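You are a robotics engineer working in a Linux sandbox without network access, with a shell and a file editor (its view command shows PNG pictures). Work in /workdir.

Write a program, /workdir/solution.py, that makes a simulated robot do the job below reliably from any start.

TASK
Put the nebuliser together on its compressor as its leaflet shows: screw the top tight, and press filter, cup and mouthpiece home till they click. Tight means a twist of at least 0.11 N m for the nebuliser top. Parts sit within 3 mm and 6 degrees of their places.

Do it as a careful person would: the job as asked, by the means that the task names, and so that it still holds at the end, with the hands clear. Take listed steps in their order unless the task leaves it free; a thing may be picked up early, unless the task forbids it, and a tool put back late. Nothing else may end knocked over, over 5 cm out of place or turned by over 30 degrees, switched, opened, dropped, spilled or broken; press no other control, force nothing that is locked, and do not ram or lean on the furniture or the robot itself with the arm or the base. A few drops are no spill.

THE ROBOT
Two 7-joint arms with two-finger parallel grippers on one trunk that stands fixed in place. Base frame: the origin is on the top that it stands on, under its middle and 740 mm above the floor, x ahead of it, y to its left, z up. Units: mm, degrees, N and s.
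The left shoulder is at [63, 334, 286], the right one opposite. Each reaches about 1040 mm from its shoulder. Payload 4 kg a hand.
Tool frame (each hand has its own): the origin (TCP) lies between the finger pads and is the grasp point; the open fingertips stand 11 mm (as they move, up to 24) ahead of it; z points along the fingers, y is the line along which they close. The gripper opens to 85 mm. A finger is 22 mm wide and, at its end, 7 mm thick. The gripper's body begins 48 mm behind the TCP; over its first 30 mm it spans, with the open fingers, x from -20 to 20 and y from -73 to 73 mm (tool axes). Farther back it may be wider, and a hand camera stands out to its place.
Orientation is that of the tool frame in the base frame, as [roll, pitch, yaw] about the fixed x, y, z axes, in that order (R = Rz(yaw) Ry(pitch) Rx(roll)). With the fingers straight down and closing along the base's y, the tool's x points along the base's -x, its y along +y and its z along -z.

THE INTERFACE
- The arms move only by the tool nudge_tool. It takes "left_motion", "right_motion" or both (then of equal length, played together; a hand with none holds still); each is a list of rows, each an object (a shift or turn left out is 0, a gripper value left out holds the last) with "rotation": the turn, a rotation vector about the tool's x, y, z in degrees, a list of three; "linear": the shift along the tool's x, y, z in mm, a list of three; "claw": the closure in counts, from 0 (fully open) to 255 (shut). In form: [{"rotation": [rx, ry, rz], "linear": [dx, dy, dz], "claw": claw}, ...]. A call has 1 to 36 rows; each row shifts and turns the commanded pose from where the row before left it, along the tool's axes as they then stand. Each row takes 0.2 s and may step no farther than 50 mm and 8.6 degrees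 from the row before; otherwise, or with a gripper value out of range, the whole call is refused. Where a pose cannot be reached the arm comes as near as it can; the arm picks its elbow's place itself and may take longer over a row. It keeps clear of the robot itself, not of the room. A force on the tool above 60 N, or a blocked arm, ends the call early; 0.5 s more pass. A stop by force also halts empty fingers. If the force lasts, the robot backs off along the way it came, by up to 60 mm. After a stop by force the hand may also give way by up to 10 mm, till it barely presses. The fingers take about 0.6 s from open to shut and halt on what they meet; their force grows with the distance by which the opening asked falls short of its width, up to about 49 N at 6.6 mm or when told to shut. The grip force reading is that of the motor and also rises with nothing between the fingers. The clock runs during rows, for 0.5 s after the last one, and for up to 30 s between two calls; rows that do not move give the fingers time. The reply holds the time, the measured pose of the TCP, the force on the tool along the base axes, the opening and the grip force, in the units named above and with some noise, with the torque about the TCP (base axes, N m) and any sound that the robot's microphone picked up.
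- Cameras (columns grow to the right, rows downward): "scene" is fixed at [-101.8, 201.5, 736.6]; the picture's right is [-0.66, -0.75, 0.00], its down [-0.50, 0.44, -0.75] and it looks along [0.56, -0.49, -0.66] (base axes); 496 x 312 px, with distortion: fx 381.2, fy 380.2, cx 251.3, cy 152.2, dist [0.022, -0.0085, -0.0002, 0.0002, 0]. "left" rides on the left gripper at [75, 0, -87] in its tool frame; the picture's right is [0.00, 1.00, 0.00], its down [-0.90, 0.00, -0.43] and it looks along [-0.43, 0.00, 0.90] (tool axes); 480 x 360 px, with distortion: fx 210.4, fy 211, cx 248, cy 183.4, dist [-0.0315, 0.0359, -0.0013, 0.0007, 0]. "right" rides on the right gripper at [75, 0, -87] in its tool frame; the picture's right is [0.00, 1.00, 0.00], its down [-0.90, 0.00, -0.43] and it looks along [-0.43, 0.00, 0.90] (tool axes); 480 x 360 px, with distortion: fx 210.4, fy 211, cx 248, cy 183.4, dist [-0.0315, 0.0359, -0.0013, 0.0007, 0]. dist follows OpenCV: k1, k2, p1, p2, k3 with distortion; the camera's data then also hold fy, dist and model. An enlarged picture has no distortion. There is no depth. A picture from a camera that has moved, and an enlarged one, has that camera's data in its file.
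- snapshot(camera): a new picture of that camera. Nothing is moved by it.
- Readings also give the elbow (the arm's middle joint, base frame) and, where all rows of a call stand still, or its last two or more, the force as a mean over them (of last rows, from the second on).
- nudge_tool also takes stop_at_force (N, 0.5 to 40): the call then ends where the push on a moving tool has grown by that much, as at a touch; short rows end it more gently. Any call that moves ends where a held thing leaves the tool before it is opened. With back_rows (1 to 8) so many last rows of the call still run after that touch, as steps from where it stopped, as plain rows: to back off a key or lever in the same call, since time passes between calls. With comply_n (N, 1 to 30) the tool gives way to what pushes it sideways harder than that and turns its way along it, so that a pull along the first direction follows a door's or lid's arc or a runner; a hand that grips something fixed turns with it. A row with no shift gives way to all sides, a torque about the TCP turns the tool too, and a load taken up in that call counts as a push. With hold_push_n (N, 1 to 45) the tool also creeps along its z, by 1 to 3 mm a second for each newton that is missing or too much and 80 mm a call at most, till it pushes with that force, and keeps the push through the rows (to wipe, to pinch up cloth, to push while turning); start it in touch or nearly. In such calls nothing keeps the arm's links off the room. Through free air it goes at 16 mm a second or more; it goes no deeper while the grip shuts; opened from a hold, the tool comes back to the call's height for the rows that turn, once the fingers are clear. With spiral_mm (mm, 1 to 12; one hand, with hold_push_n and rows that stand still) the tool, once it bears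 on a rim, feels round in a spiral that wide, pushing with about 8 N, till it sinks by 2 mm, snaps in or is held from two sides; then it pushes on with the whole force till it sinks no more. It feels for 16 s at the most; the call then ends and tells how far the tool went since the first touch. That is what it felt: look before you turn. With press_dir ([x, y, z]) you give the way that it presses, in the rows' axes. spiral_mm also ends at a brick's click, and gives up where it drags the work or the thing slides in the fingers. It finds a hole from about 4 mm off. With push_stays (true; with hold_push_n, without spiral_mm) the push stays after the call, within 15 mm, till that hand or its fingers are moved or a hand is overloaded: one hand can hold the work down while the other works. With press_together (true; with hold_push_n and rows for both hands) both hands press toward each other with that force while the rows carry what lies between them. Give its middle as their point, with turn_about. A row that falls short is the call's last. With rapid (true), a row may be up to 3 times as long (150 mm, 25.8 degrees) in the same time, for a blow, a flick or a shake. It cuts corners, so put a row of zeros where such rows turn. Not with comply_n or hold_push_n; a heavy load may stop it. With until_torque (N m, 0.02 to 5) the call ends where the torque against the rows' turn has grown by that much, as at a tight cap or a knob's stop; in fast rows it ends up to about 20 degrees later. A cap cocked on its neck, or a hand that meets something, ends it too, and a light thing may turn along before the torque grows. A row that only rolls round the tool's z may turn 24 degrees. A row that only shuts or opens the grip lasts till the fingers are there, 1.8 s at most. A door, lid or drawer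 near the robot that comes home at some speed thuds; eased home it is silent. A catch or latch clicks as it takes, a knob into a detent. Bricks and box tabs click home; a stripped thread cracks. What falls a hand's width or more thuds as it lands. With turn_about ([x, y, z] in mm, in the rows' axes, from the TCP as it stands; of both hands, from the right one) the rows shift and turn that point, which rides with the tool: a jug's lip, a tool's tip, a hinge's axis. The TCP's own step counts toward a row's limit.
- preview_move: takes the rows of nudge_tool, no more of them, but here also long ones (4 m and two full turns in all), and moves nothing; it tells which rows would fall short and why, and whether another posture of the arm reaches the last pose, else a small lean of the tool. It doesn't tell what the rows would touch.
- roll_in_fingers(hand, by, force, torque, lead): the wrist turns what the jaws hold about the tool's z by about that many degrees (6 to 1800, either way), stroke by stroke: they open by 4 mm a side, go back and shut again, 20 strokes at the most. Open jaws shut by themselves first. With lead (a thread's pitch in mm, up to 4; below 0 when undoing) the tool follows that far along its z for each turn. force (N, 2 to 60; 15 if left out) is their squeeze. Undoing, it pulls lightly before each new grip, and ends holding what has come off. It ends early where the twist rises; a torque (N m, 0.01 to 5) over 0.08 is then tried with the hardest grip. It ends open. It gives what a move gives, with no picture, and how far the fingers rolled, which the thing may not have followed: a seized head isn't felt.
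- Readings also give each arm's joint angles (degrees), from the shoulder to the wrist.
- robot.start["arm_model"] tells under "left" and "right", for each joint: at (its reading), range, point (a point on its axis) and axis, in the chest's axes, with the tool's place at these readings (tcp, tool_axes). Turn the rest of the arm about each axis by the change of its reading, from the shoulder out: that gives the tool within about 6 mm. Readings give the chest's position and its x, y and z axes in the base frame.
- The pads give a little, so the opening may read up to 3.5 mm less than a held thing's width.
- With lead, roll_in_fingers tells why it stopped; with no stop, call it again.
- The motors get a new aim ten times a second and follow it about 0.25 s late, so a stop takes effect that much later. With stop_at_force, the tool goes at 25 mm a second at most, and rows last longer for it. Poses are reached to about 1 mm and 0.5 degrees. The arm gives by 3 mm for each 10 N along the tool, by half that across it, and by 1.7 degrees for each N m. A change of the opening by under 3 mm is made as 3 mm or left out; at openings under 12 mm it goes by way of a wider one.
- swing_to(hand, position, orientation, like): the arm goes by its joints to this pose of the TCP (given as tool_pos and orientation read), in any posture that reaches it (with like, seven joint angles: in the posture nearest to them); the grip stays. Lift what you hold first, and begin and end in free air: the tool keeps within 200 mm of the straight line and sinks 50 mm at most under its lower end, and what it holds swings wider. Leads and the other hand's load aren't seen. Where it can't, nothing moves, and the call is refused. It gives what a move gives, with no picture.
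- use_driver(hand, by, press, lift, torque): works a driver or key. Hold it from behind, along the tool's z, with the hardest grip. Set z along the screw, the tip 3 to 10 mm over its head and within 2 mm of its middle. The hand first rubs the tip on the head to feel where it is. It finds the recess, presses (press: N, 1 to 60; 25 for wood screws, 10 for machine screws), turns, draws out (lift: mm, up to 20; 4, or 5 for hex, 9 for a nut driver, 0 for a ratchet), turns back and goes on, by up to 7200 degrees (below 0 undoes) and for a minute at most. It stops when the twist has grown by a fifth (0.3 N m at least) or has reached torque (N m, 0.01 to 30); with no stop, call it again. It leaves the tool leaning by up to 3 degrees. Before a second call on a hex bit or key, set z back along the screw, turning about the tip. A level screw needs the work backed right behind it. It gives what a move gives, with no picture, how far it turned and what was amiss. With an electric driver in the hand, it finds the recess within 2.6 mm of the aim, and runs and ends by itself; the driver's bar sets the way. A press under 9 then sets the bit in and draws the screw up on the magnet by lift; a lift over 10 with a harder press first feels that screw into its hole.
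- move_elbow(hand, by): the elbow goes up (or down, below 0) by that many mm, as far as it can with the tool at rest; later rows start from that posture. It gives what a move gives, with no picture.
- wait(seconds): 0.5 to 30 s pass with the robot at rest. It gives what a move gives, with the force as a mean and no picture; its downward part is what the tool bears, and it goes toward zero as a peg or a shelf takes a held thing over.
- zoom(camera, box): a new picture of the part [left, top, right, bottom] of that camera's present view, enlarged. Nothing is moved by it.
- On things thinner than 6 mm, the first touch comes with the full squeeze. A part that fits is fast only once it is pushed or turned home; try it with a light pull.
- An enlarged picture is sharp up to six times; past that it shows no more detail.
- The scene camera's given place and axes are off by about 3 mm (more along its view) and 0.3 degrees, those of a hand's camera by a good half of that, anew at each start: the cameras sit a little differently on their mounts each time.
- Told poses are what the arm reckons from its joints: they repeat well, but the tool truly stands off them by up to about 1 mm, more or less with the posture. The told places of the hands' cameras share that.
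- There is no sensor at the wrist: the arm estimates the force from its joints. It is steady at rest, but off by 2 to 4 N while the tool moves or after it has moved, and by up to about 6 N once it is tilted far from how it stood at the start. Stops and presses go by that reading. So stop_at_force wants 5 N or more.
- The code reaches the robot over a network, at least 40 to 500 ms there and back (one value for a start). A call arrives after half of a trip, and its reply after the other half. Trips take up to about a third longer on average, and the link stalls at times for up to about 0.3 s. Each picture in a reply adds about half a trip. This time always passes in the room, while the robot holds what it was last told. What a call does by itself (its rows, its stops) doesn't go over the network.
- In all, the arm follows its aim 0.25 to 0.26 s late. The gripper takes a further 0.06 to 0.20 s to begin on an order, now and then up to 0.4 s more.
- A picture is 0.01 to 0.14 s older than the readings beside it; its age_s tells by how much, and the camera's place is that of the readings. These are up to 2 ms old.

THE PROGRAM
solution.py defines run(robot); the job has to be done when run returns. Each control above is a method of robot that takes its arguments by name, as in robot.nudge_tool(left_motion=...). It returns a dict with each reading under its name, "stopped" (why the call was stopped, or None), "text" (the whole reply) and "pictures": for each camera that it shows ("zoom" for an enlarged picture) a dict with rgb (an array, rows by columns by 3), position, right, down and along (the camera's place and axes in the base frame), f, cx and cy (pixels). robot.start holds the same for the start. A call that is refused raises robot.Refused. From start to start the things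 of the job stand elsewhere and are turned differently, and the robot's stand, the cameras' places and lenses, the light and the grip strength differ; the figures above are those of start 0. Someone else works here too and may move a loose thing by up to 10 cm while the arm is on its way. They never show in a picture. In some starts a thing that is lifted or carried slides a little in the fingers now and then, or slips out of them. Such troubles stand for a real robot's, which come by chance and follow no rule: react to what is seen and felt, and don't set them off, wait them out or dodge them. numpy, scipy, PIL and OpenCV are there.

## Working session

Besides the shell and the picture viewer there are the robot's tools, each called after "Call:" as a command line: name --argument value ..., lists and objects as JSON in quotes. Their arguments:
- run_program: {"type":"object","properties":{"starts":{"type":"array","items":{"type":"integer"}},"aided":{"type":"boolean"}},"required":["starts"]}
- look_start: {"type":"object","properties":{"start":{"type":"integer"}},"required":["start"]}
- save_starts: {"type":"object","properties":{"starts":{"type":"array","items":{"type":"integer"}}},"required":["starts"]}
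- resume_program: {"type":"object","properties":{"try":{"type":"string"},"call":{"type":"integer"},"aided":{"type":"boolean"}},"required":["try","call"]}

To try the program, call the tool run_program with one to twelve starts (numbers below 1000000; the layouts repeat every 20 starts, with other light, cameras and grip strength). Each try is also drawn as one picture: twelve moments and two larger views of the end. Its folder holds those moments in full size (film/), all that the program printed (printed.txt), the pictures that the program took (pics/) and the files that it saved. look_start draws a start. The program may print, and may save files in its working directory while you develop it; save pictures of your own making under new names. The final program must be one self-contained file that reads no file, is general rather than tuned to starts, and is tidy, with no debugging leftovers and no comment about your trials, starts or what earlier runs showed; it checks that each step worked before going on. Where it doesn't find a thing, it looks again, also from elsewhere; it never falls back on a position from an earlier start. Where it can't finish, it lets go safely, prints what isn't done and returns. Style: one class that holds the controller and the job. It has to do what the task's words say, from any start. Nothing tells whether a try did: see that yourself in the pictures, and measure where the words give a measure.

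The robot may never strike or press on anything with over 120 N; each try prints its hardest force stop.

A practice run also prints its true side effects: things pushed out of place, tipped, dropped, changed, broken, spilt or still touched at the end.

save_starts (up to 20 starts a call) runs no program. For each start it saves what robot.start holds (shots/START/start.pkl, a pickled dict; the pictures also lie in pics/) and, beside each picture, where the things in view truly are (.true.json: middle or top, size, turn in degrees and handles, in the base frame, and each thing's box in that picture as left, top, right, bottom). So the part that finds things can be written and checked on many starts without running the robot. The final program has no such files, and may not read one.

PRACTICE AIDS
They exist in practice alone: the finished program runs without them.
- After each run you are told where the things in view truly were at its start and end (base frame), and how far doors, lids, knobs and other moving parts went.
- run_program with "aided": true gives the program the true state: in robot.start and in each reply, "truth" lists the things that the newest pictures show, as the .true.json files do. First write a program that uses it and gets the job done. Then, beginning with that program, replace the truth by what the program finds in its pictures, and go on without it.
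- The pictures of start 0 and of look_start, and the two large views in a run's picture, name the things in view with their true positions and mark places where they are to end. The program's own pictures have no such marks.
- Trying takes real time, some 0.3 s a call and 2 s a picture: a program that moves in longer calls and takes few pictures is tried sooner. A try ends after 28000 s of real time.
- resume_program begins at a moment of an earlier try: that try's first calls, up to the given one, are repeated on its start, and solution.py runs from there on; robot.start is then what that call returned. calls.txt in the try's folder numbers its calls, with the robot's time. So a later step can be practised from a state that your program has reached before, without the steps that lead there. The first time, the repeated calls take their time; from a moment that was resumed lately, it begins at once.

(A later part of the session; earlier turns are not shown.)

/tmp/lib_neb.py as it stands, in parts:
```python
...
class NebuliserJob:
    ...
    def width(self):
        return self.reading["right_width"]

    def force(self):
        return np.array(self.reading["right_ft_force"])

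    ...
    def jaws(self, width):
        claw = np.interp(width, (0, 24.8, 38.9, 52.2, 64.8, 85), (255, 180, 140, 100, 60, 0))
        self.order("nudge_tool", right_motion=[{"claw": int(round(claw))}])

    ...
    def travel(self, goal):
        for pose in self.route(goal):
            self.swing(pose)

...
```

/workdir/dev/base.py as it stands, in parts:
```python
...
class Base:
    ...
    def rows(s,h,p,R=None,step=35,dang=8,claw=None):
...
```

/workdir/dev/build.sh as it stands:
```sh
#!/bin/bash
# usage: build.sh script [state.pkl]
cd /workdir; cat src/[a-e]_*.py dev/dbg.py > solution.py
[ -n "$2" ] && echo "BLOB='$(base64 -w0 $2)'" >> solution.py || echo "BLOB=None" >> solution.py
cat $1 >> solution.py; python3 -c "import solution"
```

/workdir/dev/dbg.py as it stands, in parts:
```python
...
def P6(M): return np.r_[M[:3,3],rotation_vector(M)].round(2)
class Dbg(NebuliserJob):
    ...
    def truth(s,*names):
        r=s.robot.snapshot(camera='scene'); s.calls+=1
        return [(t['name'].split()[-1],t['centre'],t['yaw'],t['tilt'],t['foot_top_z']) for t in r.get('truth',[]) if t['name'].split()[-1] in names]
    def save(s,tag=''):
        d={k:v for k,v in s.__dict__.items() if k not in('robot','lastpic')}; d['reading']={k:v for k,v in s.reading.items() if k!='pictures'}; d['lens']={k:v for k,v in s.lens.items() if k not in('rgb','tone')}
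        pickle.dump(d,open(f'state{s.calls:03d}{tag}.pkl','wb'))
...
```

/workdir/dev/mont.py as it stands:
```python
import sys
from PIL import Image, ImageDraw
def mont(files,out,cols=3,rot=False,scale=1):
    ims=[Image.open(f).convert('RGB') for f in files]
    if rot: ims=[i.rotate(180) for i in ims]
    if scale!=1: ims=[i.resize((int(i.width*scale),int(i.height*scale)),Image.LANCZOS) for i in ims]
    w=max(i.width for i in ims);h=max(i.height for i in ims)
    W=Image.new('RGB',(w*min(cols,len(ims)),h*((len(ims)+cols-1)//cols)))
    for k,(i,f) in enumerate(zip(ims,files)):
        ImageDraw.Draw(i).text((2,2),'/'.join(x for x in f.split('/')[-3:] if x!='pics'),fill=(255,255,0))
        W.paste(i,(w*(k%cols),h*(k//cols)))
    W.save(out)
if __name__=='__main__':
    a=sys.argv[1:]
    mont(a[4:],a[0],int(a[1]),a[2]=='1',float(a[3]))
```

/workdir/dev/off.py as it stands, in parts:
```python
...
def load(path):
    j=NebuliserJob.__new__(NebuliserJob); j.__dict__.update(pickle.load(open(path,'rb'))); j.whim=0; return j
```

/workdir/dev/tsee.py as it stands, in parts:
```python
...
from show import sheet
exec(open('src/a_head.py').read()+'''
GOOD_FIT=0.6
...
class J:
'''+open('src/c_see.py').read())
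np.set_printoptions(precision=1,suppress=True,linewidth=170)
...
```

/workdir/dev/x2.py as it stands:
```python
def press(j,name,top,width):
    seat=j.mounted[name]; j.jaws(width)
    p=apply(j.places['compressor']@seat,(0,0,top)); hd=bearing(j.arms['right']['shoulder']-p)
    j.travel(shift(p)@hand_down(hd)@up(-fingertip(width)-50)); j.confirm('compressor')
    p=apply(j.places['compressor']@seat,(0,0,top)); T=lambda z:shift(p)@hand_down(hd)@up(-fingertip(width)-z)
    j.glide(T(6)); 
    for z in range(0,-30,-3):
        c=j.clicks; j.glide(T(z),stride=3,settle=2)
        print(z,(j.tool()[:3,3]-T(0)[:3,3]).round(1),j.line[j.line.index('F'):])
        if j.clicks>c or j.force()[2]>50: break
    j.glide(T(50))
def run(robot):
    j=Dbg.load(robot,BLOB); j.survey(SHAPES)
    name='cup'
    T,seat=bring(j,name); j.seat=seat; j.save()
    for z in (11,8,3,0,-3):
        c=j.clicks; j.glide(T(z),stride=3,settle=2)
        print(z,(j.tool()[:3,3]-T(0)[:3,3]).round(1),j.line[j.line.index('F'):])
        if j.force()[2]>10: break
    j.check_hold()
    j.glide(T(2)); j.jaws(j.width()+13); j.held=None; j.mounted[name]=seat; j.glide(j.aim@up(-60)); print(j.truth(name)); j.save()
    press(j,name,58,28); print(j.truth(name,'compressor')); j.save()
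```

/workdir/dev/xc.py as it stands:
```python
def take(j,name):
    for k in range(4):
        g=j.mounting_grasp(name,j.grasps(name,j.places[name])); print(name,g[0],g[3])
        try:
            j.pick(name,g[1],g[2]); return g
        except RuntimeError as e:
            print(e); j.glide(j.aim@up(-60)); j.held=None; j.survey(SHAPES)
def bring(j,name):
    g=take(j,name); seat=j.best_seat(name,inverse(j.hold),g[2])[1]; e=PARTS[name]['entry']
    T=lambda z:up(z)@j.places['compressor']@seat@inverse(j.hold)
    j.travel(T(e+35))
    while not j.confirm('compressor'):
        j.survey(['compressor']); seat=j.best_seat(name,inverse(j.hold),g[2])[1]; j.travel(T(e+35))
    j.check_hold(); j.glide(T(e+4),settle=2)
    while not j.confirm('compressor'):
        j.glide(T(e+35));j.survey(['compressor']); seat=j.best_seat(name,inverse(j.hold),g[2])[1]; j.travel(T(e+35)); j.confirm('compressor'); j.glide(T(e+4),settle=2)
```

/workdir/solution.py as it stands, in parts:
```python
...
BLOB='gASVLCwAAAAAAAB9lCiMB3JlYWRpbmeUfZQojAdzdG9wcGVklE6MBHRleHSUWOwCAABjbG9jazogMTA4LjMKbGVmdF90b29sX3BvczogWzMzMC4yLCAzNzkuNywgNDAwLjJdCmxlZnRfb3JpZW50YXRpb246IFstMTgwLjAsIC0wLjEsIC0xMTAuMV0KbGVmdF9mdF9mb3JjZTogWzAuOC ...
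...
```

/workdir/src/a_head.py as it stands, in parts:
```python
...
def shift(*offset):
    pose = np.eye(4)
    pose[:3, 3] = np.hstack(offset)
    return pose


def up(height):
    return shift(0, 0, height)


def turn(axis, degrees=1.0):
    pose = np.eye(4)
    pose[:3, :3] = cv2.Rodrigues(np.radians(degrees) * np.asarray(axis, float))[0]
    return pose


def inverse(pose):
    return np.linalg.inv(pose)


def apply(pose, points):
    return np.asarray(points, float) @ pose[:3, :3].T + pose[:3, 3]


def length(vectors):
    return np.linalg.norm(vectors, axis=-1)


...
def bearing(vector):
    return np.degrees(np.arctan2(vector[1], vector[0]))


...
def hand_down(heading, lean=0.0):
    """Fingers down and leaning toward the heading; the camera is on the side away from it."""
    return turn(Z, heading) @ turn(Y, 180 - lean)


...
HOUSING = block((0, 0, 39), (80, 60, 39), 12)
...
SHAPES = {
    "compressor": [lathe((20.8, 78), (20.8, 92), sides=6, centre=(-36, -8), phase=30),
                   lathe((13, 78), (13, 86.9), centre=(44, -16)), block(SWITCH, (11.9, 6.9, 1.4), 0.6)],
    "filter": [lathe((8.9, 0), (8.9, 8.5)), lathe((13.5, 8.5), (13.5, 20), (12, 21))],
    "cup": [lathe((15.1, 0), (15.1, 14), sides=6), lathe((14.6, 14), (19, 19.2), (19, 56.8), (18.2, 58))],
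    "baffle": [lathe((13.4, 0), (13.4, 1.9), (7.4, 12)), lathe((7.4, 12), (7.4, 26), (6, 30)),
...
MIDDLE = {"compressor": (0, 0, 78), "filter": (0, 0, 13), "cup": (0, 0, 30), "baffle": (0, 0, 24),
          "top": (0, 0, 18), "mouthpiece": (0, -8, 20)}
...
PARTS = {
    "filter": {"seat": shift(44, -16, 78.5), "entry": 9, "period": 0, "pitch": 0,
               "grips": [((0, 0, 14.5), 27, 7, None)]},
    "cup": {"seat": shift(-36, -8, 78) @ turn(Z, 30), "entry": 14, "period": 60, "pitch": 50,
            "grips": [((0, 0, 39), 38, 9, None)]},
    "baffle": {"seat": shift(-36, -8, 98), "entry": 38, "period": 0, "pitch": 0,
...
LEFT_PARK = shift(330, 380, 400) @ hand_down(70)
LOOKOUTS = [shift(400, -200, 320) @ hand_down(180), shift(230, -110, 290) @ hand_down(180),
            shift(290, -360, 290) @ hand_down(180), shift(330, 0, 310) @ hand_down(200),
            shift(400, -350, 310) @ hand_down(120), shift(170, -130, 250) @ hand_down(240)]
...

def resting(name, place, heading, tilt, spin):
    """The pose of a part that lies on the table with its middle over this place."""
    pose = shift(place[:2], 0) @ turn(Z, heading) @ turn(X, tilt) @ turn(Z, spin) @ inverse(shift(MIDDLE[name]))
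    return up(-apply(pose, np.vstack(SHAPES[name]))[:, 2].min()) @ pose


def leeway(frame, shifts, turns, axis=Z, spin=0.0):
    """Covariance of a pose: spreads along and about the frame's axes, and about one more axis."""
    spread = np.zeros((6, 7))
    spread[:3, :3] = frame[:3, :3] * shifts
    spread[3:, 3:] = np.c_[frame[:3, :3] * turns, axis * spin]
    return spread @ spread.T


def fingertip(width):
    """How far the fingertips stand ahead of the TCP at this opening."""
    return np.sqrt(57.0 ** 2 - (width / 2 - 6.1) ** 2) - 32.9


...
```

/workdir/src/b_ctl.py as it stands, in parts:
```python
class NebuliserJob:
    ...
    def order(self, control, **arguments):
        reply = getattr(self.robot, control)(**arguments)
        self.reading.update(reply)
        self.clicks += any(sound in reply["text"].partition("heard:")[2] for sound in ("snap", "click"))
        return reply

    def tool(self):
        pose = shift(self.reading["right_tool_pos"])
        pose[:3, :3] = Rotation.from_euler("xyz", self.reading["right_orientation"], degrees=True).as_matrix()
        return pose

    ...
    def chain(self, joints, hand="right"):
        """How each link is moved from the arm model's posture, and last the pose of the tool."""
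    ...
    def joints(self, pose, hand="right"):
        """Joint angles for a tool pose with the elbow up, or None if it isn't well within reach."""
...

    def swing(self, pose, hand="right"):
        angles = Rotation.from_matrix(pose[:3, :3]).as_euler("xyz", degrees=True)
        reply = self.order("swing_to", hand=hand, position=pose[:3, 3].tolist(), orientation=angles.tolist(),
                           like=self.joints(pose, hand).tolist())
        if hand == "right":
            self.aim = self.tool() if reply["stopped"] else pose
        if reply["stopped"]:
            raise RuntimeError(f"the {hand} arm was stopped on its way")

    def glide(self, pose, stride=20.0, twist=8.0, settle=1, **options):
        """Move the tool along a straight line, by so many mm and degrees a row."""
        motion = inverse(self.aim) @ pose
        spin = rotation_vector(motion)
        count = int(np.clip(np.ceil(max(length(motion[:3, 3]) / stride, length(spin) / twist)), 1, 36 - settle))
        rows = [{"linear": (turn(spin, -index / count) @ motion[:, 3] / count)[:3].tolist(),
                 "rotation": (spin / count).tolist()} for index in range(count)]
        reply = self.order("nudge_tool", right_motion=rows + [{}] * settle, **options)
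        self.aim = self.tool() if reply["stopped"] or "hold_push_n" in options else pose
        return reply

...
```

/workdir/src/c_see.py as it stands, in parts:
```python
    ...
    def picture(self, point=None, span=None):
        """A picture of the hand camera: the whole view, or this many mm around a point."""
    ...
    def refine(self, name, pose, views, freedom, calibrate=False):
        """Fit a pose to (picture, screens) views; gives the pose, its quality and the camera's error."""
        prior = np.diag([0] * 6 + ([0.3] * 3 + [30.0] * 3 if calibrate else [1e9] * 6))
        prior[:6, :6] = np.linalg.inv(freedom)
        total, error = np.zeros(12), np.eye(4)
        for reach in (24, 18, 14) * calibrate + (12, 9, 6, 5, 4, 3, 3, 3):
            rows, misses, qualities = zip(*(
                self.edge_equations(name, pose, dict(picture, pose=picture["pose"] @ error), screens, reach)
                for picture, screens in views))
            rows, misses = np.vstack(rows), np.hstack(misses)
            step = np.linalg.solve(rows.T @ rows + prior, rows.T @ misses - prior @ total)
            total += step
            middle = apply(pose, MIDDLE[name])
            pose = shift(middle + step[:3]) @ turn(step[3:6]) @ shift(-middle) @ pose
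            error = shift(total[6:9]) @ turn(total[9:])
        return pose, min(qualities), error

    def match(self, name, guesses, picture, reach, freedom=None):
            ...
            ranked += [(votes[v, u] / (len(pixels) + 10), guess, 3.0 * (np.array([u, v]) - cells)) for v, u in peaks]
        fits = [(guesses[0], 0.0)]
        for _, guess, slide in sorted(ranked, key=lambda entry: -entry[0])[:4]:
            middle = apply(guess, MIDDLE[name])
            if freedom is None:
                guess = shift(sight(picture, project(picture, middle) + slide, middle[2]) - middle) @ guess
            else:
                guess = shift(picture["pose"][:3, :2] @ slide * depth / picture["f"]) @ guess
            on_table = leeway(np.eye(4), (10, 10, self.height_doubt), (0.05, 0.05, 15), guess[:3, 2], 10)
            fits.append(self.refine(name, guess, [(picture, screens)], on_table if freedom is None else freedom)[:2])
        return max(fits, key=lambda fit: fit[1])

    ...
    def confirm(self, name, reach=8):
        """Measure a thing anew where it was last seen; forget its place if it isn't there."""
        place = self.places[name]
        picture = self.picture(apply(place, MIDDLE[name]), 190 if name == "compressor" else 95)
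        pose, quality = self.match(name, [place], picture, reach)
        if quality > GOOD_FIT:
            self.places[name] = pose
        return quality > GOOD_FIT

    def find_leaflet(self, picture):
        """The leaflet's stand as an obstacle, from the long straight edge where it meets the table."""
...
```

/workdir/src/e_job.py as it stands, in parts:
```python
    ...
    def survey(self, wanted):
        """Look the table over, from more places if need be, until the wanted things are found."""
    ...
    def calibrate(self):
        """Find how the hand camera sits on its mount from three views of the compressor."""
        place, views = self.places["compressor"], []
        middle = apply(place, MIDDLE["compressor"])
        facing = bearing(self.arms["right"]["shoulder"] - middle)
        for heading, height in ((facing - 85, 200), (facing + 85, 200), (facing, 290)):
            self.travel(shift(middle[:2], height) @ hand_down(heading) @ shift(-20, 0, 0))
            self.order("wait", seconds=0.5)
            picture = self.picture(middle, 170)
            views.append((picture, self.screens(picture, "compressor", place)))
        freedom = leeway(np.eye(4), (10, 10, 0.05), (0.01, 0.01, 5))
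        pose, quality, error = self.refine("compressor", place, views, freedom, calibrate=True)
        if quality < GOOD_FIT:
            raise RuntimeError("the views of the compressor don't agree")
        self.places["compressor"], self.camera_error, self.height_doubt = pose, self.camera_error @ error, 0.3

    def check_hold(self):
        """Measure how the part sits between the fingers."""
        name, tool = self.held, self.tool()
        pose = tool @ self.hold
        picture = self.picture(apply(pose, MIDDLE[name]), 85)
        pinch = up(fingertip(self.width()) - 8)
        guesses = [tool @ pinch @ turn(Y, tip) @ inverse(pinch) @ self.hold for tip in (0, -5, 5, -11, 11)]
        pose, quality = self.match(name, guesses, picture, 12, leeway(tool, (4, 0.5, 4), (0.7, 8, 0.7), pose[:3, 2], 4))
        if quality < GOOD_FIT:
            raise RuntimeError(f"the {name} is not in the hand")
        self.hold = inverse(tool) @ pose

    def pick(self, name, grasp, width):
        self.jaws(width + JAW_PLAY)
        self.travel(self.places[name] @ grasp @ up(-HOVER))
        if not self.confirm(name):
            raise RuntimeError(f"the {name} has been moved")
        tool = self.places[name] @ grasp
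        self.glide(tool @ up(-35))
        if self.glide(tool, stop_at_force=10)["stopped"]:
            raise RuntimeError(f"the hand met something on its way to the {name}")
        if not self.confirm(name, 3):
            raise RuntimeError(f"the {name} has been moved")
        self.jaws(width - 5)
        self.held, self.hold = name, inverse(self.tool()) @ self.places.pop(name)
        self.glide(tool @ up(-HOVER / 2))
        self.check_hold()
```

```bash
cd /workdir && python3 - <<'E'
s=open('src/b_ctl.py').read()
a=s.index("    def swing(self"); b=s.index("    def glide(self")
s=s[:a]+'''    def swing(self, goal, hand="right"):
        """Go to a pose by the joints, in legs over which none of them turns far."""
        start, end = np.array(self.reading[f"{hand}_joint angles"]), self.joints(goal, hand)
        postures = np.linspace(start, end, int(np.abs(end - start).max() / 120) + 2)[1:]
        for posture, pose in zip(postures, [self.chain(posture, hand)[-1] for posture in postures[:-1]] + [goal]):
            angles = Rotation.from_matrix(pose[:3, :3]).as_euler("xyz", degrees=True)
            reply = self.order("swing_to", hand=hand, position=pose[:3, 3].tolist(), orientation=angles.tolist(),
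                               like=posture.tolist())
            if hand == "right":
                self.aim = self.tool() if reply["stopped"] else pose
            if reply["stopped"]:
                raise RuntimeError(f"the {hand} arm was stopped on its way")

'''+s[b:]
open('src/b_ctl.py','w').write(s)
E
cat dev/xc.py dev/x2.py > /tmp/x.py; dev/build.sh /tmp/x.py runs/011_start8/state065.pkl
```

```text
(no output)
```

Call:
resume_program --try "011_start8" --call 65 --aided true

```text
start 8: the program crashed; ended at 169 s after 32 calls; force stops 0; side effects: neb cup is still touched; picture: runs/013_start8/film.png
truly, at the start (base frame, mm): nebuliser compressor middle [413.0, -72.0, 46.0], turned 111.0 degrees; green baffle middle [192.0, 3.0, 28.0], turned 91.0 degrees; yellow air filter middle [290.0, -77.0, 11.0], turned 82.0 degrees; medicine cup middle [243.0, -206.0, 19.0], turned -61.0 degrees; nebuliser top middle [364.0, -302.0, 23.0], turned 52.0 degrees; white mouthpiece middle [138.0, -78.0, 13.0], turned 167.0 degrees; nebuliser leaflet middle [623.0, -189.0, 133.0], turned -90.0 degrees; yellow pot lid middle [400.0, 107.0, 6.0], turned -65.0 degrees; blue pot lid middle [323.0, 108.0, 6.0], turned -87.0 degrees; teal pot lid middle [469.0, 183.0, 6.0], turned -54.0 degrees; red pot lid middle [398.0, 182.0, 6.0], turned -76.0 degrees; purple pot lid middle [322.0, 181.0, 6.0], turned -98.0 degrees; orange pot lid middle [254.0, 109.0, 6.0], turned -109.0 degrees; green pot lid middle [256.0, 180.0, 6.0], turned -120.0 degrees
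truly, at the end (base frame, mm): nebuliser compressor middle [411.0, -72.0, 46.0], turned 112.0 degrees; green baffle middle [192.0, 3.0, 28.0], turned 91.0 degrees; yellow air filter middle [409.0, -25.0, 89.0], turned 85.0 degrees; medicine cup middle [432.0, -102.0, 124.0], turned 173.0 degrees; white mouthpiece middle [138.0, -78.0, 13.0], turned 167.0 degrees; nebuliser leaflet middle [623.0, -189.0, 133.0], turned -90.0 degrees; yellow pot lid middle [400.0, 107.0, 6.0], turned -65.0 degrees; blue pot lid middle [323.0, 108.0, 6.0], turned -87.0 degrees; orange pot lid middle [254.0, 109.0, 6.0], turned -109.0 degrees; red pot lid middle [398.0, 182.0, 6.0], turned -76.0 degrees; teal pot lid middle [469.0, 183.0, 6.0], turned -54.0 degrees; purple pot lid middle [322.0, 181.0, 6.0], turned -98.0 degrees; green pot lid middle [256.0, 180.0, 6.0], turned -120.0 degrees; carousel base middle [358.0, 340.0, 41.0], turned -90.0 degrees; carousel leaflet middle [627.0, 380.0, 133.0], turned -90.0 degrees
cup 27.92379267142065 50
Traceback (most recent call last):
  File "solution.py", line 822, in run
    T,seat=bring(j,name); j.seat=seat; j.save()
    ^^^^^^
TypeError: cannot unpack non-iterable NoneType object
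```

```bash
cd /workdir && head -17 dev/x1.py > dev/xc.py; cat dev/xc.py dev/x2.py > /tmp/x.py; dev/build.sh /tmp/x.py runs/011_start8/state065.pkl
```

```text
(no output)
```

Call:
resume_program --try "011_start8" --call 65 --aided true

```text
start 8: the program crashed; ended at 169 s after 33 calls; force stops 0; side effects: neb cup is still touched; picture: runs/014_start8/film.png
truly, at the start (base frame, mm): nebuliser compressor middle [413.0, -72.0, 46.0], turned 111.0 degrees; green baffle middle [192.0, 3.0, 28.0], turned 91.0 degrees; yellow air filter middle [290.0, -77.0, 11.0], turned 82.0 degrees; medicine cup middle [243.0, -206.0, 19.0], turned -61.0 degrees; nebuliser top middle [364.0, -302.0, 23.0], turned 52.0 degrees; white mouthpiece middle [138.0, -78.0, 13.0], turned 167.0 degrees; nebuliser leaflet middle [623.0, -189.0, 133.0], turned -90.0 degrees; yellow pot lid middle [400.0, 107.0, 6.0], turned -65.0 degrees; blue pot lid middle [323.0, 108.0, 6.0], turned -87.0 degrees; teal pot lid middle [469.0, 183.0, 6.0], turned -54.0 degrees; red pot lid middle [398.0, 182.0, 6.0], turned -76.0 degrees; purple pot lid middle [322.0, 181.0, 6.0], turned -98.0 degrees; orange pot lid middle [254.0, 109.0, 6.0], turned -109.0 degrees; green pot lid middle [256.0, 180.0, 6.0], turned -120.0 degrees
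truly, at the end (base frame, mm): nebuliser compressor middle [411.0, -72.0, 46.0], turned 112.0 degrees; green baffle middle [192.0, 3.0, 28.0], turned 91.0 degrees; yellow air filter middle [409.0, -25.0, 89.0], turned 85.0 degrees; medicine cup middle [432.0, -102.0, 125.0], turned 173.0 degrees; white mouthpiece middle [138.0, -78.0, 13.0], turned 167.0 degrees; nebuliser leaflet middle [623.0, -189.0, 133.0], turned -90.0 degrees; yellow pot lid middle [400.0, 107.0, 6.0], turned -65.0 degrees; blue pot lid middle [323.0, 108.0, 6.0], turned -87.0 degrees; orange pot lid middle [254.0, 109.0, 6.0], turned -109.0 degrees; red pot lid middle [398.0, 182.0, 6.0], turned -76.0 degrees; teal pot lid middle [469.0, 183.0, 6.0], turned -54.0 degrees; purple pot lid middle [322.0, 181.0, 6.0], turned -98.0 degrees; green pot lid middle [256.0, 180.0, 6.0], turned -120.0 degrees; carousel base middle [358.0, 340.0, 41.0], turned -90.0 degrees; carousel leaflet middle [627.0, 380.0, 133.0], turned -90.0 degrees
cup 27.92379267142065 50
Traceback (most recent call last):
  File "solution.py", line 823, in run
    T,seat=bring(j,name); j.seat=seat; j.save()
    ^^^^^^
TypeError: cannot unpack non-iterable NoneType object
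```

```bash
cd /workdir && sed '/^def run/,$d' dev/x1.py > dev/xc.py; tail -2 dev/xc.py; cat dev/xc.py dev/x2.py > /tmp/x.py; dev/build.sh /tmp/x.py runs/011_start8/state065.pkl
```

```text
    j.check_hold()
    return T,seat
```

Call:
resume_program --try "011_start8" --call 65 --aided true

```text
start 8: the program crashed; ended at 179 s after 39 calls; force stops 0; side effects: neb cup is still touched; picture: runs/015_start8/film.png
truly, at the start (base frame, mm): nebuliser compressor middle [413.0, -72.0, 46.0], turned 111.0 degrees; green baffle middle [192.0, 3.0, 28.0], turned 91.0 degrees; yellow air filter middle [290.0, -77.0, 11.0], turned 82.0 degrees; medicine cup middle [243.0, -206.0, 19.0], turned -61.0 degrees; nebuliser top middle [364.0, -302.0, 23.0], turned 52.0 degrees; white mouthpiece middle [138.0, -78.0, 13.0], turned 167.0 degrees; nebuliser leaflet middle [623.0, -189.0, 133.0], turned -90.0 degrees; yellow pot lid middle [400.0, 107.0, 6.0], turned -65.0 degrees; blue pot lid middle [323.0, 108.0, 6.0], turned -87.0 degrees; teal pot lid middle [469.0, 183.0, 6.0], turned -54.0 degrees; red pot lid middle [398.0, 182.0, 6.0], turned -76.0 degrees; purple pot lid middle [322.0, 181.0, 6.0], turned -98.0 degrees; orange pot lid middle [254.0, 109.0, 6.0], turned -109.0 degrees; green pot lid middle [256.0, 180.0, 6.0], turned -120.0 degrees
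truly, at the end (base frame, mm): nebuliser compressor middle [411.0, -72.0, 46.0], turned 112.0 degrees; green baffle middle [192.0, 3.0, 28.0], turned 91.0 degrees; yellow air filter middle [409.0, -25.0, 89.0], turned 85.0 degrees; medicine cup middle [432.0, -102.0, 108.0], turned 174.0 degrees; white mouthpiece middle [138.0, -78.0, 13.0], turned 167.0 degrees; nebuliser leaflet middle [623.0, -189.0, 133.0], turned -90.0 degrees; yellow pot lid middle [400.0, 107.0, 6.0], turned -65.0 degrees; blue pot lid middle [323.0, 108.0, 6.0], turned -87.0 degrees; orange pot lid middle [254.0, 109.0, 6.0], turned -109.0 degrees; red pot lid middle [398.0, 182.0, 6.0], turned -76.0 degrees; teal pot lid middle [469.0, 183.0, 6.0], turned -54.0 degrees; purple pot lid middle [322.0, 181.0, 6.0], turned -98.0 degrees; green pot lid middle [256.0, 180.0, 6.0], turned -120.0 degrees; carousel base middle [358.0, 340.0, 41.0], turned -90.0 degrees; carousel leaflet middle [627.0, 380.0, 133.0], turned -90.0 degrees
cup 27.92379267142065 50
11 [ 1.   0.4 12.4] F [0.7, -0.3, 5.1] Tz 0.04 w 38.0 18.8 
8 [ 1.6 -0.2 11.7] F [0.7, 0.6, 7.7] Tz -0.05 w 38.0 18.8 
3 [ 0.9 -0.   3.7] F [3.2, 0.8, 3.6] Tz 0.04 w 38.0 18.6 
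0 [ 1.  -0.   1.6] F [3.2, 0.4, 6.3] Tz 0.0 w 38.0 18.8 
-3 [0.9 0.3 1.3] F [1.1, -1.1, 13.6] Tz 0.05 w 38.0 19.3 
Traceback (most recent call last):
  File "solution.py", line 829, in run
    j.check_hold()
    ~~~~~~~~~~~~^^
  File "solution.py", line 732, in check_hold
    raise RuntimeError(f"the {name} is not in the hand")
RuntimeError: the cup is not in the hand
```

```bash
cd /workdir && r=runs/015_start8; tail -16 $r/log.txt | cut -c1-190; python3 dev/mont.py view/a.png 3 1 1 $(ls $r/m* | tail -6)
```

```text
[89 148s] nudge  [240.2, -165.8, 56.6] [-176.1, -38.6, -92.1] F [-1.7, -0.8, -1.6] Tz 0.06 w 38.0 18.3 
[90 148s]   FIT check_hold cup q0.77 [ 240.59 -213.3    43.79] moved [-0.83 -0.22 -0.5 ] [-0.2  0.3 -0.5]
[91 151s] swing  [240.0, -165.3, 120.0] [-176.3, -38.7, -91.9] F [-1.2, 0.8, -2.5] Tz -0.01 w 38.0 18.6 
[92 157s] swing  [367.4, -164.7, 147.3] [135.4, -6.8, 39.8] F [-0.2, -1.3, 0.4] Tz 0.08 w 38.0 18.2 
[93 165s] swing  [421.5, -100.1, 173.2] [179.8, 49.6, 170.7] F [2.1, -2.6, -1.0] Tz 0.42 w 38.0 18.9 
[94 165s]   FIT confirm compressor q0.88 [412.11 -71.86  -1.03] moved [ 0.62 -0.56  0.56] [-0.  -0.  -0.2]
[95 165s]   FIT check_hold cup q0.80 [ 432.3  -101.84  125.56] moved [-0.28 -0.55  0.23] [ 0.4  0.2 -0.6]
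[96 168s] nudge  [421.5, -100.5, 141.9] [180.0, 50.1, 171.2] F [0.1, 1.0, 2.9] Tz 0.1 w 38.0 18.6 
[97 168s]   FIT confirm compressor q0.91 [411.86 -71.42  -0.84] moved [-0.25  0.45  0.18] [-0.   0.   0.1]
[98 168s]   FIT check_hold cup q0.75 [ 434.19 -101.91   94.47] moved [0.49 0.63 0.09] [-2.   0.1  0.5]
[99 171s] nudge  [422.7, -100.3, 137.3] [179.2, 48.4, 170.0] F [0.7, -0.3, 5.1] Tz 0.04 w 38.0 18.8 
[100 173s] nudge  [423.3, -100.9, 136.6] [178.9, 48.7, 169.7] F [0.7, 0.6, 7.7] Tz -0.05 w 38.0 18.8 
[101 175s] nudge  [422.6, -100.7, 128.6] [179.2, 48.5, 170.0] F [3.2, 0.8, 3.6] Tz 0.04 w 38.0 18.6 
[102 176s] nudge  [422.7, -100.7, 126.5] [179.2, 48.6, 170.0] F [3.2, 0.4, 6.3] Tz 0.0 w 38.0 18.8 
[103 178s] nudge  [422.6, -100.4, 126.2] [179.3, 48.8, 170.1] F [1.1, -1.1, 13.6] Tz 0.05 w 38.0 19.3 
[104 178s]   FIT check_hold cup q0.61 [ 434.38 -102.08   77.85] moved [-0.44 -0.57 -0.65] [-1.1  0.1 -0.2]
```

View /workdir/view/a.png

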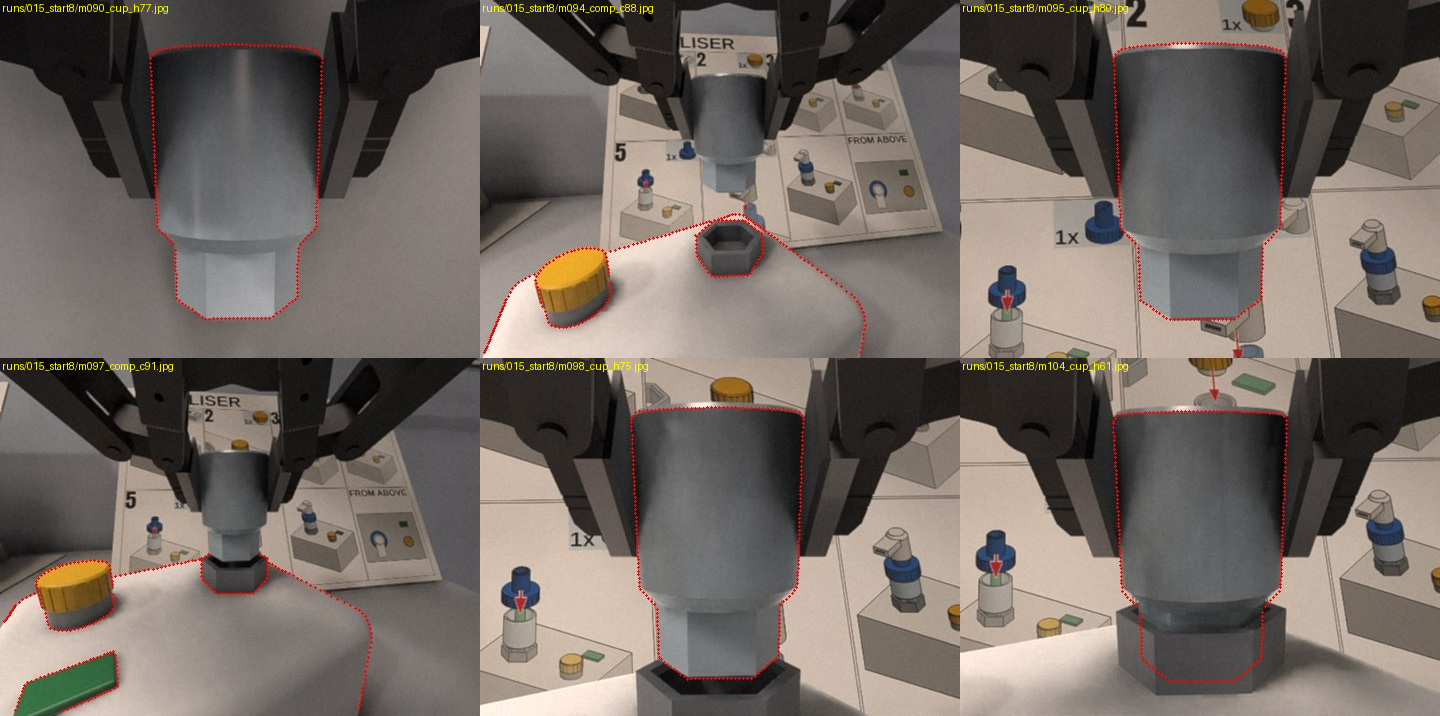

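```bash
cd /workdir && python3 - <<'E'
s=open('src/a_head.py').read()
a=s.index("def resting("); b=s.index("def leeway(")
s=s[:a]+'''def grounded(name, pose):
    """The pose, raised or lowered till the thing touches the table."""
    return up(-apply(pose, HOUSING if name == "compressor" else np.vstack(SHAPES[name]))[:, 2].min()) @ pose


def resting(name, place, heading, tilt, spin):
    """The pose of a part that lies on the table with its middle over this place."""
    pose = shift(place[:2], 0) @ turn(Z, heading) @ turn(X, tilt) @ turn(Z, spin) @ inverse(shift(MIDDLE[name]))
    return grounded(name, pose)


def gap(name, first, second):
    """How far apart two poses put a thing, at the point where they differ most."""
    corners = np.vstack(SHAPES[name])
    return length(apply(first, corners) - apply(second, corners)).max()


'''+s[b:]
open('src/a_head.py','w').write(s)
s=open('src/c_see.py').read()
s=s.replace("        place = self.places[name]\n        picture","        place = grounded(name, self.places[name])\n        picture")
s=s.replace('''            on_table = leeway(np.eye(4), (10, 10, self.height_doubt), (0.05, 0.05, 15), guess[:3, 2], 10)
''','''            on_table = leeway(np.eye(4), (10, 10, self.height_doubt), (0.02, 0.02, 15), guess[:3, 2], 10)
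''')
s=s.replace('''            step = np.linalg.solve(rows.T @ rows + prior, rows.T @ misses - prior @ total)
''','''            step = np.linalg.solve(rows.T @ rows + prior, rows.T @ misses - prior @ total)
''')
s=s.replace('''        prior[:6, :6] = np.linalg.inv(freedom)
''','''        prior[:6, :6] = np.linalg.inv(freedom)
        if name in PARTS and not PARTS[name]["period"]:
            prior[3:6, 3:6] += 1e4 * np.outer(pose[:3, 2], pose[:3, 2])
''')
open('src/c_see.py','w').write(s)
s=open('src/e_job.py').read()
s=s.replace('''place, views = self.places["compressor"], []''','''place, views = grounded("compressor", self.places["compressor"]), []''')
s=s.replace("(10, 10, 0.05), (0.01, 0.01, 5)","(10, 10, 0.01), (0.01, 0.01, 5)").replace("error, 0.3","error, 0.1")
s=s.replace('''        self.hold = inverse(tool) @ pose
''','''        if gap(name, pose, tool @ self.hold) > 1.8:
            self.hold = inverse(tool) @ pose
''')
s=s.replace('''        self.jaws(width - 5)
''','''        self.jaws(width - 5)
        self.confirm(name, 5)
''')
open('src/e_job.py','w').write(s)
E
cat >> dev/xc.py <<'E'
def press(j,name,top,width):
    seat=j.mounted[name]; j.jaws(width)
    p=apply(j.places['compressor']@seat,(0,0,top)); hd=bearing(j.arms['right']['shoulder']-p)
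    j.travel(shift(p)@hand_down(hd)@up(-fingertip(width)-50)); j.confirm('compressor')
    p=apply(j.places['compressor']@seat,(0,0,top)); T=lambda z:shift(p)@hand_down(hd)@up(-fingertip(width)-z)
    j.glide(T(6)); 
    for z in range(0,-30,-3):
        c=j.clicks; j.glide(T(z),stride=3,settle=2)
        if j.clicks>c or j.force()[2]>50 or z==0: print('press',z,(j.tool()[:3,3]-T(0)[:3,3]).round(1),j.line[j.line.index('F'):])
        if j.clicks>c or j.force()[2]>50: break
    j.glide(T(50))
def insert(j,name,extra=5):
    T,seat=bring(j,name); j.seat=seat; j.save()
    r=j.glide(T(-extra),stride=2,stop_at_force=8)
    print(name,r['stopped'],(j.tool()[:3,3]-T(0)[:3,3]).round(1),j.line[j.line.index('F'):])
    return T,seat
def release(j,name,seat):
    j.jaws(j.width()+13); j.held=None; j.mounted[name]=seat; j.glide(j.aim@up(-60)); print(j.truth(name))
E
cat > dev/x2.py <<'E'
def run(robot):
    j=Dbg(robot); j.swing(LEFT_PARK,'left'); j.swing(LOOKOUTS[0]); j.fixtures.append(j.find_leaflet(j.picture()))
    j.survey(SHAPES); j.calibrate(); print('cam',P6(j.camera_error)); j.survey(SHAPES); j.save()
    for name,top,w in (('filter',21,0),('cup',58,28)):
        T,seat=insert(j,name); release(j,name,seat); press(j,name,top,w); print(j.truth(name,'compressor')); j.save()
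    T,seat=insert(j,'baffle',8); release(j,'baffle',seat); j.save()
E
cat dev/xc.py dev/x2.py > /tmp/x.py; dev/build.sh /tmp/x.py
```

```text
(no output)
```

Call:
run_program --starts '[8]' --aided true

```text
start 8: the program ran to its end; ended at 212 s after 124 calls; force stops 0; side effects: none; picture: runs/016_start8/film.png
truly, at the start (base frame, mm): nebuliser compressor middle [413.0, -72.0, 46.0], turned 111.0 degrees; green baffle middle [192.0, 3.0, 28.0], turned 91.0 degrees; yellow air filter middle [290.0, -77.0, 11.0], turned 82.0 degrees; medicine cup middle [243.0, -206.0, 19.0], turned -61.0 degrees; nebuliser top middle [364.0, -302.0, 23.0], turned 52.0 degrees; white mouthpiece middle [138.0, -78.0, 13.0], turned 167.0 degrees; nebuliser leaflet middle [623.0, -189.0, 133.0], turned -90.0 degrees; yellow pot lid middle [400.0, 107.0, 6.0], turned -65.0 degrees; blue pot lid middle [323.0, 108.0, 6.0], turned -87.0 degrees; teal pot lid middle [469.0, 183.0, 6.0], turned -54.0 degrees; red pot lid middle [398.0, 182.0, 6.0], turned -76.0 degrees; purple pot lid middle [322.0, 181.0, 6.0], turned -98.0 degrees; orange pot lid middle [254.0, 109.0, 6.0], turned -109.0 degrees; green pot lid middle [256.0, 180.0, 6.0], turned -120.0 degrees
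truly, at the end (base frame, mm): nebuliser compressor middle [413.0, -72.0, 46.0], turned 111.0 degrees; green baffle middle [433.0, -103.0, 126.0], turned 52.0 degrees; yellow air filter middle [412.0, -25.0, 89.0], turned 88.0 degrees; medicine cup middle [433.0, -103.0, 107.0], turned 111.0 degrees; nebuliser top middle [364.0, -302.0, 23.0], turned 52.0 degrees; white mouthpiece middle [138.0, -78.0, 13.0], turned 167.0 degrees; nebuliser leaflet middle [623.0, -189.0, 133.0], turned -90.0 degrees; yellow pot lid middle [400.0, 107.0, 6.0], turned -65.0 degrees; blue pot lid middle [323.0, 108.0, 6.0], turned -87.0 degrees; orange pot lid middle [254.0, 109.0, 6.0], turned -109.0 degrees; red pot lid middle [398.0, 182.0, 6.0], turned -76.0 degrees; teal pot lid middle [469.0, 183.0, 6.0], turned -54.0 degrees; purple pot lid middle [322.0, 181.0, 6.0], turned -98.0 degrees; carousel base middle [358.0, 340.0, 41.0], turned -90.0 degrees; green pot lid middle [256.0, 180.0, 6.0], turned -120.0 degrees; carousel leaflet middle [627.0, 380.0, 133.0], turned -90.0 degrees
cam [-0.79  1.12 -0.2  -0.04  0.12  0.07]
filter 2.841029618710105 0
filter stopped in row 10 (right hand): the force on the tool changed by as much as was asked; the commanded pose now lies on the row's line, as far along as the tool got [0.  0.  1.1] F [-0.5, -0.1, 3.8] Tz 0.05 w 26.8 17.6 ["stopped in row 10 (right hand): the force on the tool changed by as much as was asked; the commanded pose now lies on the row's line, as far along as the tool got"]
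[('filter', [412.0, -25.0, 90.0], 88.0, 0, [80.0, 101.0])]
press 0 [-0.1  0.2  1.5] F [-0.4, 0.6, 5.5] Tz -0.06 w 0.0 28.1 
press -15 [-0.4  0.   0.1] F [-7.1, -4.8, 31.4] Tz 0.04 w 0.0 27.7 ['heard: snap']
[('compressor', [413.0, -72.0, 46.0], 111.0, 0, [0.0, 92.0]), ('filter', [412.0, -25.0, 89.0], 88.0, 0, [79.0, 100.0])]
cup 27.812689554158506 50
cup stopped in row 12 (right hand): the force on the tool changed by as much as was asked; the commanded pose now lies on the row's line, as far along as the tool got [-0.   0.3  2.2] F [-0.5, 0.9, 0.6] Tz 0.0 w 38.0 18.5 ["stopped in row 12 (right hand): the force on the tool changed by as much as was asked; the commanded pose now lies on the row's line, as far along as the tool got"]
[('cup', [434.0, -103.0, 108.0], 111.0, 0, [79.0, 137.0])]
press 0 [0.3 0.1 1.4] F [-0.2, -0.4, 3.0] Tz -0.11 w 28.5 0.7 
press -9 [ 1.   0.2 -0.2] F [-2.7, -1.3, 17.9] Tz -0.03 w 28.8 2.2 ['heard: snap']
[('compressor', [413.0, -72.0, 46.0], 111.0, 0, [0.0, 92.0]), ('cup', [433.0, -103.0, 107.0], 111.0, 0, [78.0, 136.0])]
baffle 2.5686710673674287 0
baffle stopped in row 24 (right hand): the force on the tool changed by as much as was asked; the commanded pose now lies on the row's line, as far along as the tool got [0.7 0.3 1.7] F [-1.0, 2.6, 2.2] Tz 0.01 w 12.8 21.4 ["stopped in row 24 (right hand): the force on the tool changed by as much as was asked; the commanded pose now lies on the row's line, as far along as the tool got"]
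[('baffle', [433.0, -103.0, 126.0], 52.0, 0, [98.0, 154.0])]
```

```bash
cd /workdir && sed -i "s/print(name,r\['stopped'\],/print(name,bool(r['stopped']),/; s/print(name,bool(r\['stopped'\]),(j.tool()\[:3,3\]-T(0)\[:3,3\]).round(1),j.line\[j.line.index('F'):\])/print(name,bool(r['stopped']),(j.tool()[:3,3]-T(0)[:3,3]).round(1),j.force())/" dev/xc.py; ls runs/016_start8/*.pkl; grep FIT runs/016_start8/log.txt | tail -32 | cut -c1-130
cat > dev/x3.py <<'E'
def run(robot):
    j=Dbg.load(robot,BLOB)
    T,seat=insert(j,'top',0); j.T0=T(0); print(j.truth('top')); j.save()
    print(j.reading['right_joint angles'])
    for k in range(2):
        r=j.order('roll_in_fingers',hand='right',by=360,force=15,torque=0.15,lead=3)
        print((j.tool()[:3,3]-T(0)[:3,3]).round(1),j.line[j.line.index('F'):],j.reading['right_joint angles'][6]); print(j.truth('top','compressor'))
E
cat dev/xc.py dev/x3.py > /tmp/x.py; dev/build.sh /tmp/x.py runs/016_start8/state124.pkl
```

```text
runs/016_start8/state036.pkl
runs/016_start8/state053.pkl
runs/016_start8/state069.pkl
runs/016_start8/state089.pkl
runs/016_start8/state104.pkl
runs/016_start8/state120.pkl
runs/016_start8/state124.pkl
[29 55s]   FIT confirm filter q0.91 [290.39 -77.44   0.  ] moved [-1.33  0.05  0.  ] [ 0. -0.  0.]
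[30 55s]   FIT confirm cup q0.88 [ 243.01 -234.7    18.43] moved [-1.23 -0.03 -0.  ] [-0.  -0.1 -0.3]
[31 55s]   FIT confirm baffle q0.00 [193.68   3.03   0.  ] moved [0. 0. 0.] [-0.  0. -0.]
[32 55s]   FIT confirm top q0.90 [ 364.63 -302.55   -0.  ] moved [-1.4  -0.25 -0.  ] [ 0. -0.  0.]
[33 55s]   FIT confirm mouthpiece q0.85 [148.92 -99.77  14.48] moved [-1.82  0.14  0.  ] [-0. -0.  0.]
[36 63s]   FIT confirm baffle q0.96 [192.62   3.28   0.01] moved [-1.05  0.25  0.  ] [-0. -0.  0.]
[39 68s]   FIT confirm filter q0.86 [289.45 -76.78   0.01] moved [-0.94  0.66  0.01] [-0. -0. -0.]
[42 73s]   FIT confirm filter q0.85 [289.5  -76.77   0.01] moved [0.04 0.02 0.01] [0. 0. 0.]
[44 75s]   FIT confirm filter q0.92 [289.52 -76.97  -0.  ] moved [ 0.03 -0.2  -0.  ] [ 0. -0. -0.]
[46 78s]   FIT check_hold filter q0.90 [288.7  -77.68  34.99] moved [-0.38 -0.59 -0.6 ] [-0.3  0.1 -0. ]
[49 82s]   FIT confirm compressor q0.93 [413.04 -72.12   0.06] moved [-0.28  0.22  0.06] [-0.  0. -0.]
[50 82s]   FIT check_hold filter q0.91 [412.17 -25.61 121.6 ] moved [-0.82 -0.53 -0.7 ] [ 0.1 -0.2  0. ]
[52 86s]   FIT confirm compressor q0.89 [412.97 -72.03  -0.03] moved [-0.07  0.09 -0.03] [-0.  0.  0.]
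[53 86s]   FIT check_hold filter q0.84 [411.12 -26.44  90.44] moved [-0.21 -0.14 -0.79] [-2.   3.3  0. ]
[60 97s]   FIT confirm compressor q0.95 [413.1  -72.46   0.08] moved [ 0.12 -0.43  0.07] [-0.  0. -0.]
[74 125s]   FIT confirm cup q0.83 [ 243.27 -234.21   18.4 ] moved [-0.49  0.49 -0.06] [ 0.1  1.4 -2.5]
[77 130s]   FIT confirm cup q0.71 [ 242.88 -233.93   18.4 ] moved [-0.24  0.28 -0.07] [-0.  -0.3 -1.9]
[79 132s]   FIT confirm cup q0.73 [ 243.21 -233.99   18.4 ] moved [ 0.02 -0.06 -0.07] [-0.   0.6  0.3]
[81 134s]   FIT check_hold cup q0.76 [ 242.02 -212.23   44.67] moved [ 0.4  -0.25 -1.09] [-0.1 -0.2 -0.3]
[85 150s]   FIT confirm compressor q0.85 [412.52 -72.18   0.13] moved [-0.58  0.28  0.12] [0.  0.  0.1]
[86 150s]   FIT check_hold cup q0.77 [ 433.63 -104.17  127.11] moved [-0.08 -1.21  0.54] [ 0.3 -0.1  0.9]
[88 153s]   FIT confirm compressor q0.83 [412.85 -72.07  -0.  ] moved [ 0.32  0.1  -0.01] [-0.  0.  0.]
[89 153s]   FIT check_hold cup q0.79 [ 432.93 -102.85   95.98] moved [-0.21 -0.33  0.11] [ 0.3 -0.3 -0.8]
[97 168s]   FIT confirm compressor q0.86 [412.98 -72.19   0.03] moved [ 0.13 -0.12  0.01] [-0.   0.  -0.2]
[107 184s]   FIT confirm baffle q0.92 [192.58   3.23  -0.  ] moved [-0.04 -0.04 -0.  ] [-0. -0.  0.]
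[110 189s]   FIT confirm baffle q0.89 [192.18   2.89   0.  ] moved [-0.41 -0.35 -0.  ] [ 0. -0.  0.]
[112 191s]   FIT confirm baffle q0.91 [192.36   2.94   0.01] moved [0.18 0.05 0.01] [ 0.  0. -0.]
[114 194s]   FIT check_hold baffle q0.89 [192.02   1.83  34.26] moved [ 0.08 -0.4  -0.05] [-0.  0. -0.]
[116 197s]   FIT confirm compressor q0.88 [413.2  -72.29  -0.  ] moved [ 0.21 -0.1  -0.03] [-0.   0.   0.1]
[117 197s]   FIT check_hold baffle q0.87 [ 432.82 -102.75  171.53] moved [-0.18  0.58  0.11] [ 0.2 -0.1 -0. ]
[119 200s]   FIT confirm compressor q0.87 [413.07 -72.17  -0.03] moved [-0.13  0.13 -0.06] [ 0.  0. -0.]
[120 200s]   FIT check_hold baffle q0.84 [ 434.24 -102.03  141.62] moved [1.03 0.99 1.71] [-0.3  0.  -0. ]
```

Call:
resume_program --try "016_start8" --call 124 --aided true

```text
start 8: the program ran to its end; ended at 292 s after 23 calls; force stops 0; side effects: none; picture: runs/017_start8/film.png
truly, at the start (base frame, mm): nebuliser compressor middle [413.0, -72.0, 46.0], turned 111.0 degrees; green baffle middle [192.0, 3.0, 28.0], turned 91.0 degrees; yellow air filter middle [290.0, -77.0, 11.0], turned 82.0 degrees; medicine cup middle [243.0, -206.0, 19.0], turned -61.0 degrees; nebuliser top middle [364.0, -302.0, 23.0], turned 52.0 degrees; white mouthpiece middle [138.0, -78.0, 13.0], turned 167.0 degrees; nebuliser leaflet middle [623.0, -189.0, 133.0], turned -90.0 degrees; yellow pot lid middle [400.0, 107.0, 6.0], turned -65.0 degrees; blue pot lid middle [323.0, 108.0, 6.0], turned -87.0 degrees; teal pot lid middle [469.0, 183.0, 6.0], turned -54.0 degrees; red pot lid middle [398.0, 182.0, 6.0], turned -76.0 degrees; purple pot lid middle [322.0, 181.0, 6.0], turned -98.0 degrees; orange pot lid middle [254.0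, 109.0, 6.0], turned -109.0 degrees; green pot lid middle [256.0, 180.0, 6.0], turned -120.0 degrees
truly, at the end (base frame, mm): nebuliser compressor middle [413.0, -72.0, 46.0], turned 111.0 degrees; yellow air filter middle [412.0, -25.0, 89.0], turned 88.0 degrees; medicine cup middle [434.0, -103.0, 107.0], turned 111.0 degrees; nebuliser top middle [434.0, -103.0, 147.0], turned -85.0 degrees; white mouthpiece middle [138.0, -78.0, 13.0], turned 167.0 degrees; nebuliser leaflet middle [623.0, -189.0, 133.0], turned -90.0 degrees; yellow pot lid middle [400.0, 107.0, 6.0], turned -65.0 degrees; blue pot lid middle [323.0, 108.0, 6.0], turned -87.0 degrees; orange pot lid middle [254.0, 109.0, 6.0], turned -109.0 degrees; red pot lid middle [398.0, 182.0, 6.0], turned -76.0 degrees; teal pot lid middle [469.0, 183.0, 6.0], turned -54.0 degrees; purple pot lid middle [322.0, 181.0, 6.0], turned -98.0 degrees; green pot lid middle [256.0, 180.0, 6.0], turned -120.0 degrees; carousel base middle [358.0, 340.0, 41.0], turned -90.0 degrees; carousel leaflet middle [627.0, 380.0, 133.0], turned -90.0 degrees
top 2.529088552040464 0
top True [0.  0.1 5.1] [-0.9  0.3  2.9]
[('top', [434.0, -103.0, 151.0], 88.0, 0, [129.0, 174.0])]
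[30.6, 27.2, -1.0, 101.6, 0.8, 51.2, 4.1]
[ 0.1 -0.4  2.1] F [-0.4, 0.0, 1.7] Tz -0.02 w 66.5 0.0 ['fingers rolled: 360.0', 'strokes: 3'] -147.5
[('compressor', [413.0, -72.0, 46.0], 111.0, 0, [0.0, 92.0]), ('top', [434.0, -103.0, 148.0], 87.0, 0, [126.0, 171.0])]
[ 0.4 -0.5  1.2] F [-1.6, 1.2, -1.7] Tz 0.09 w 66.5 0.1 ['fingers rolled: 156.0', 'strokes: 3', 'stopped: the twist at the wrist rose to the torque asked for'] -88.5
[('compressor', [413.0, -72.0, 46.0], 111.0, 0, [0.0, 92.0]), ('top', [434.0, -103.0, 147.0], -85.0, 0, [124.0, 169.0])]
```

```bash
cd /workdir && ls runs/017_start8/*.pkl; tail -8 runs/017_start8/calls.txt
cat > dev/x3.py <<'E'
def run(robot):
    j=Dbg.load(robot,BLOB); j.reading.update(robot.start); j.aim=j.tool(); j.aim[:2,3]=j.T0[:2,3]; j.aim[2,3]=j.T0[2,3]+2
    j.jaws(0); j.aim=j.tool()
    def tz(): return round(np.mean([j.order('wait',seconds=0.5)['right_ft_torque'][2] for _ in range(3)]),2)
    print(tz())
    j.glide(j.aim@turn(Z,120)@up(1),twist=8)
    for k in range(14):
        j.glide(j.aim@turn(Z,8)@up(0.06),twist=4); ex=j.line[j.line.index(' w'):]
        print(round(j.reading['right_orientation'][2]),tz(),ex,[t[2] for t in j.truth('top','compressor')])
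E
cat dev/xc.py dev/x3.py > /tmp/x.py; dev/build.sh /tmp/x.py $(ls runs/017_start8/*.pkl | tail -1)
```

```text
runs/017_start8/state141.pkl
runs/017_start8/state143.pkl
140 235.0 s zoom
141 235.8 s zoom
142 239.0 s nudge_tool
143 239.4 s snapshot
144 263.1 s roll_in_fingers
145 263.6 s snapshot
146 290.8 s roll_in_fingers
147 291.2 s snapshot
```

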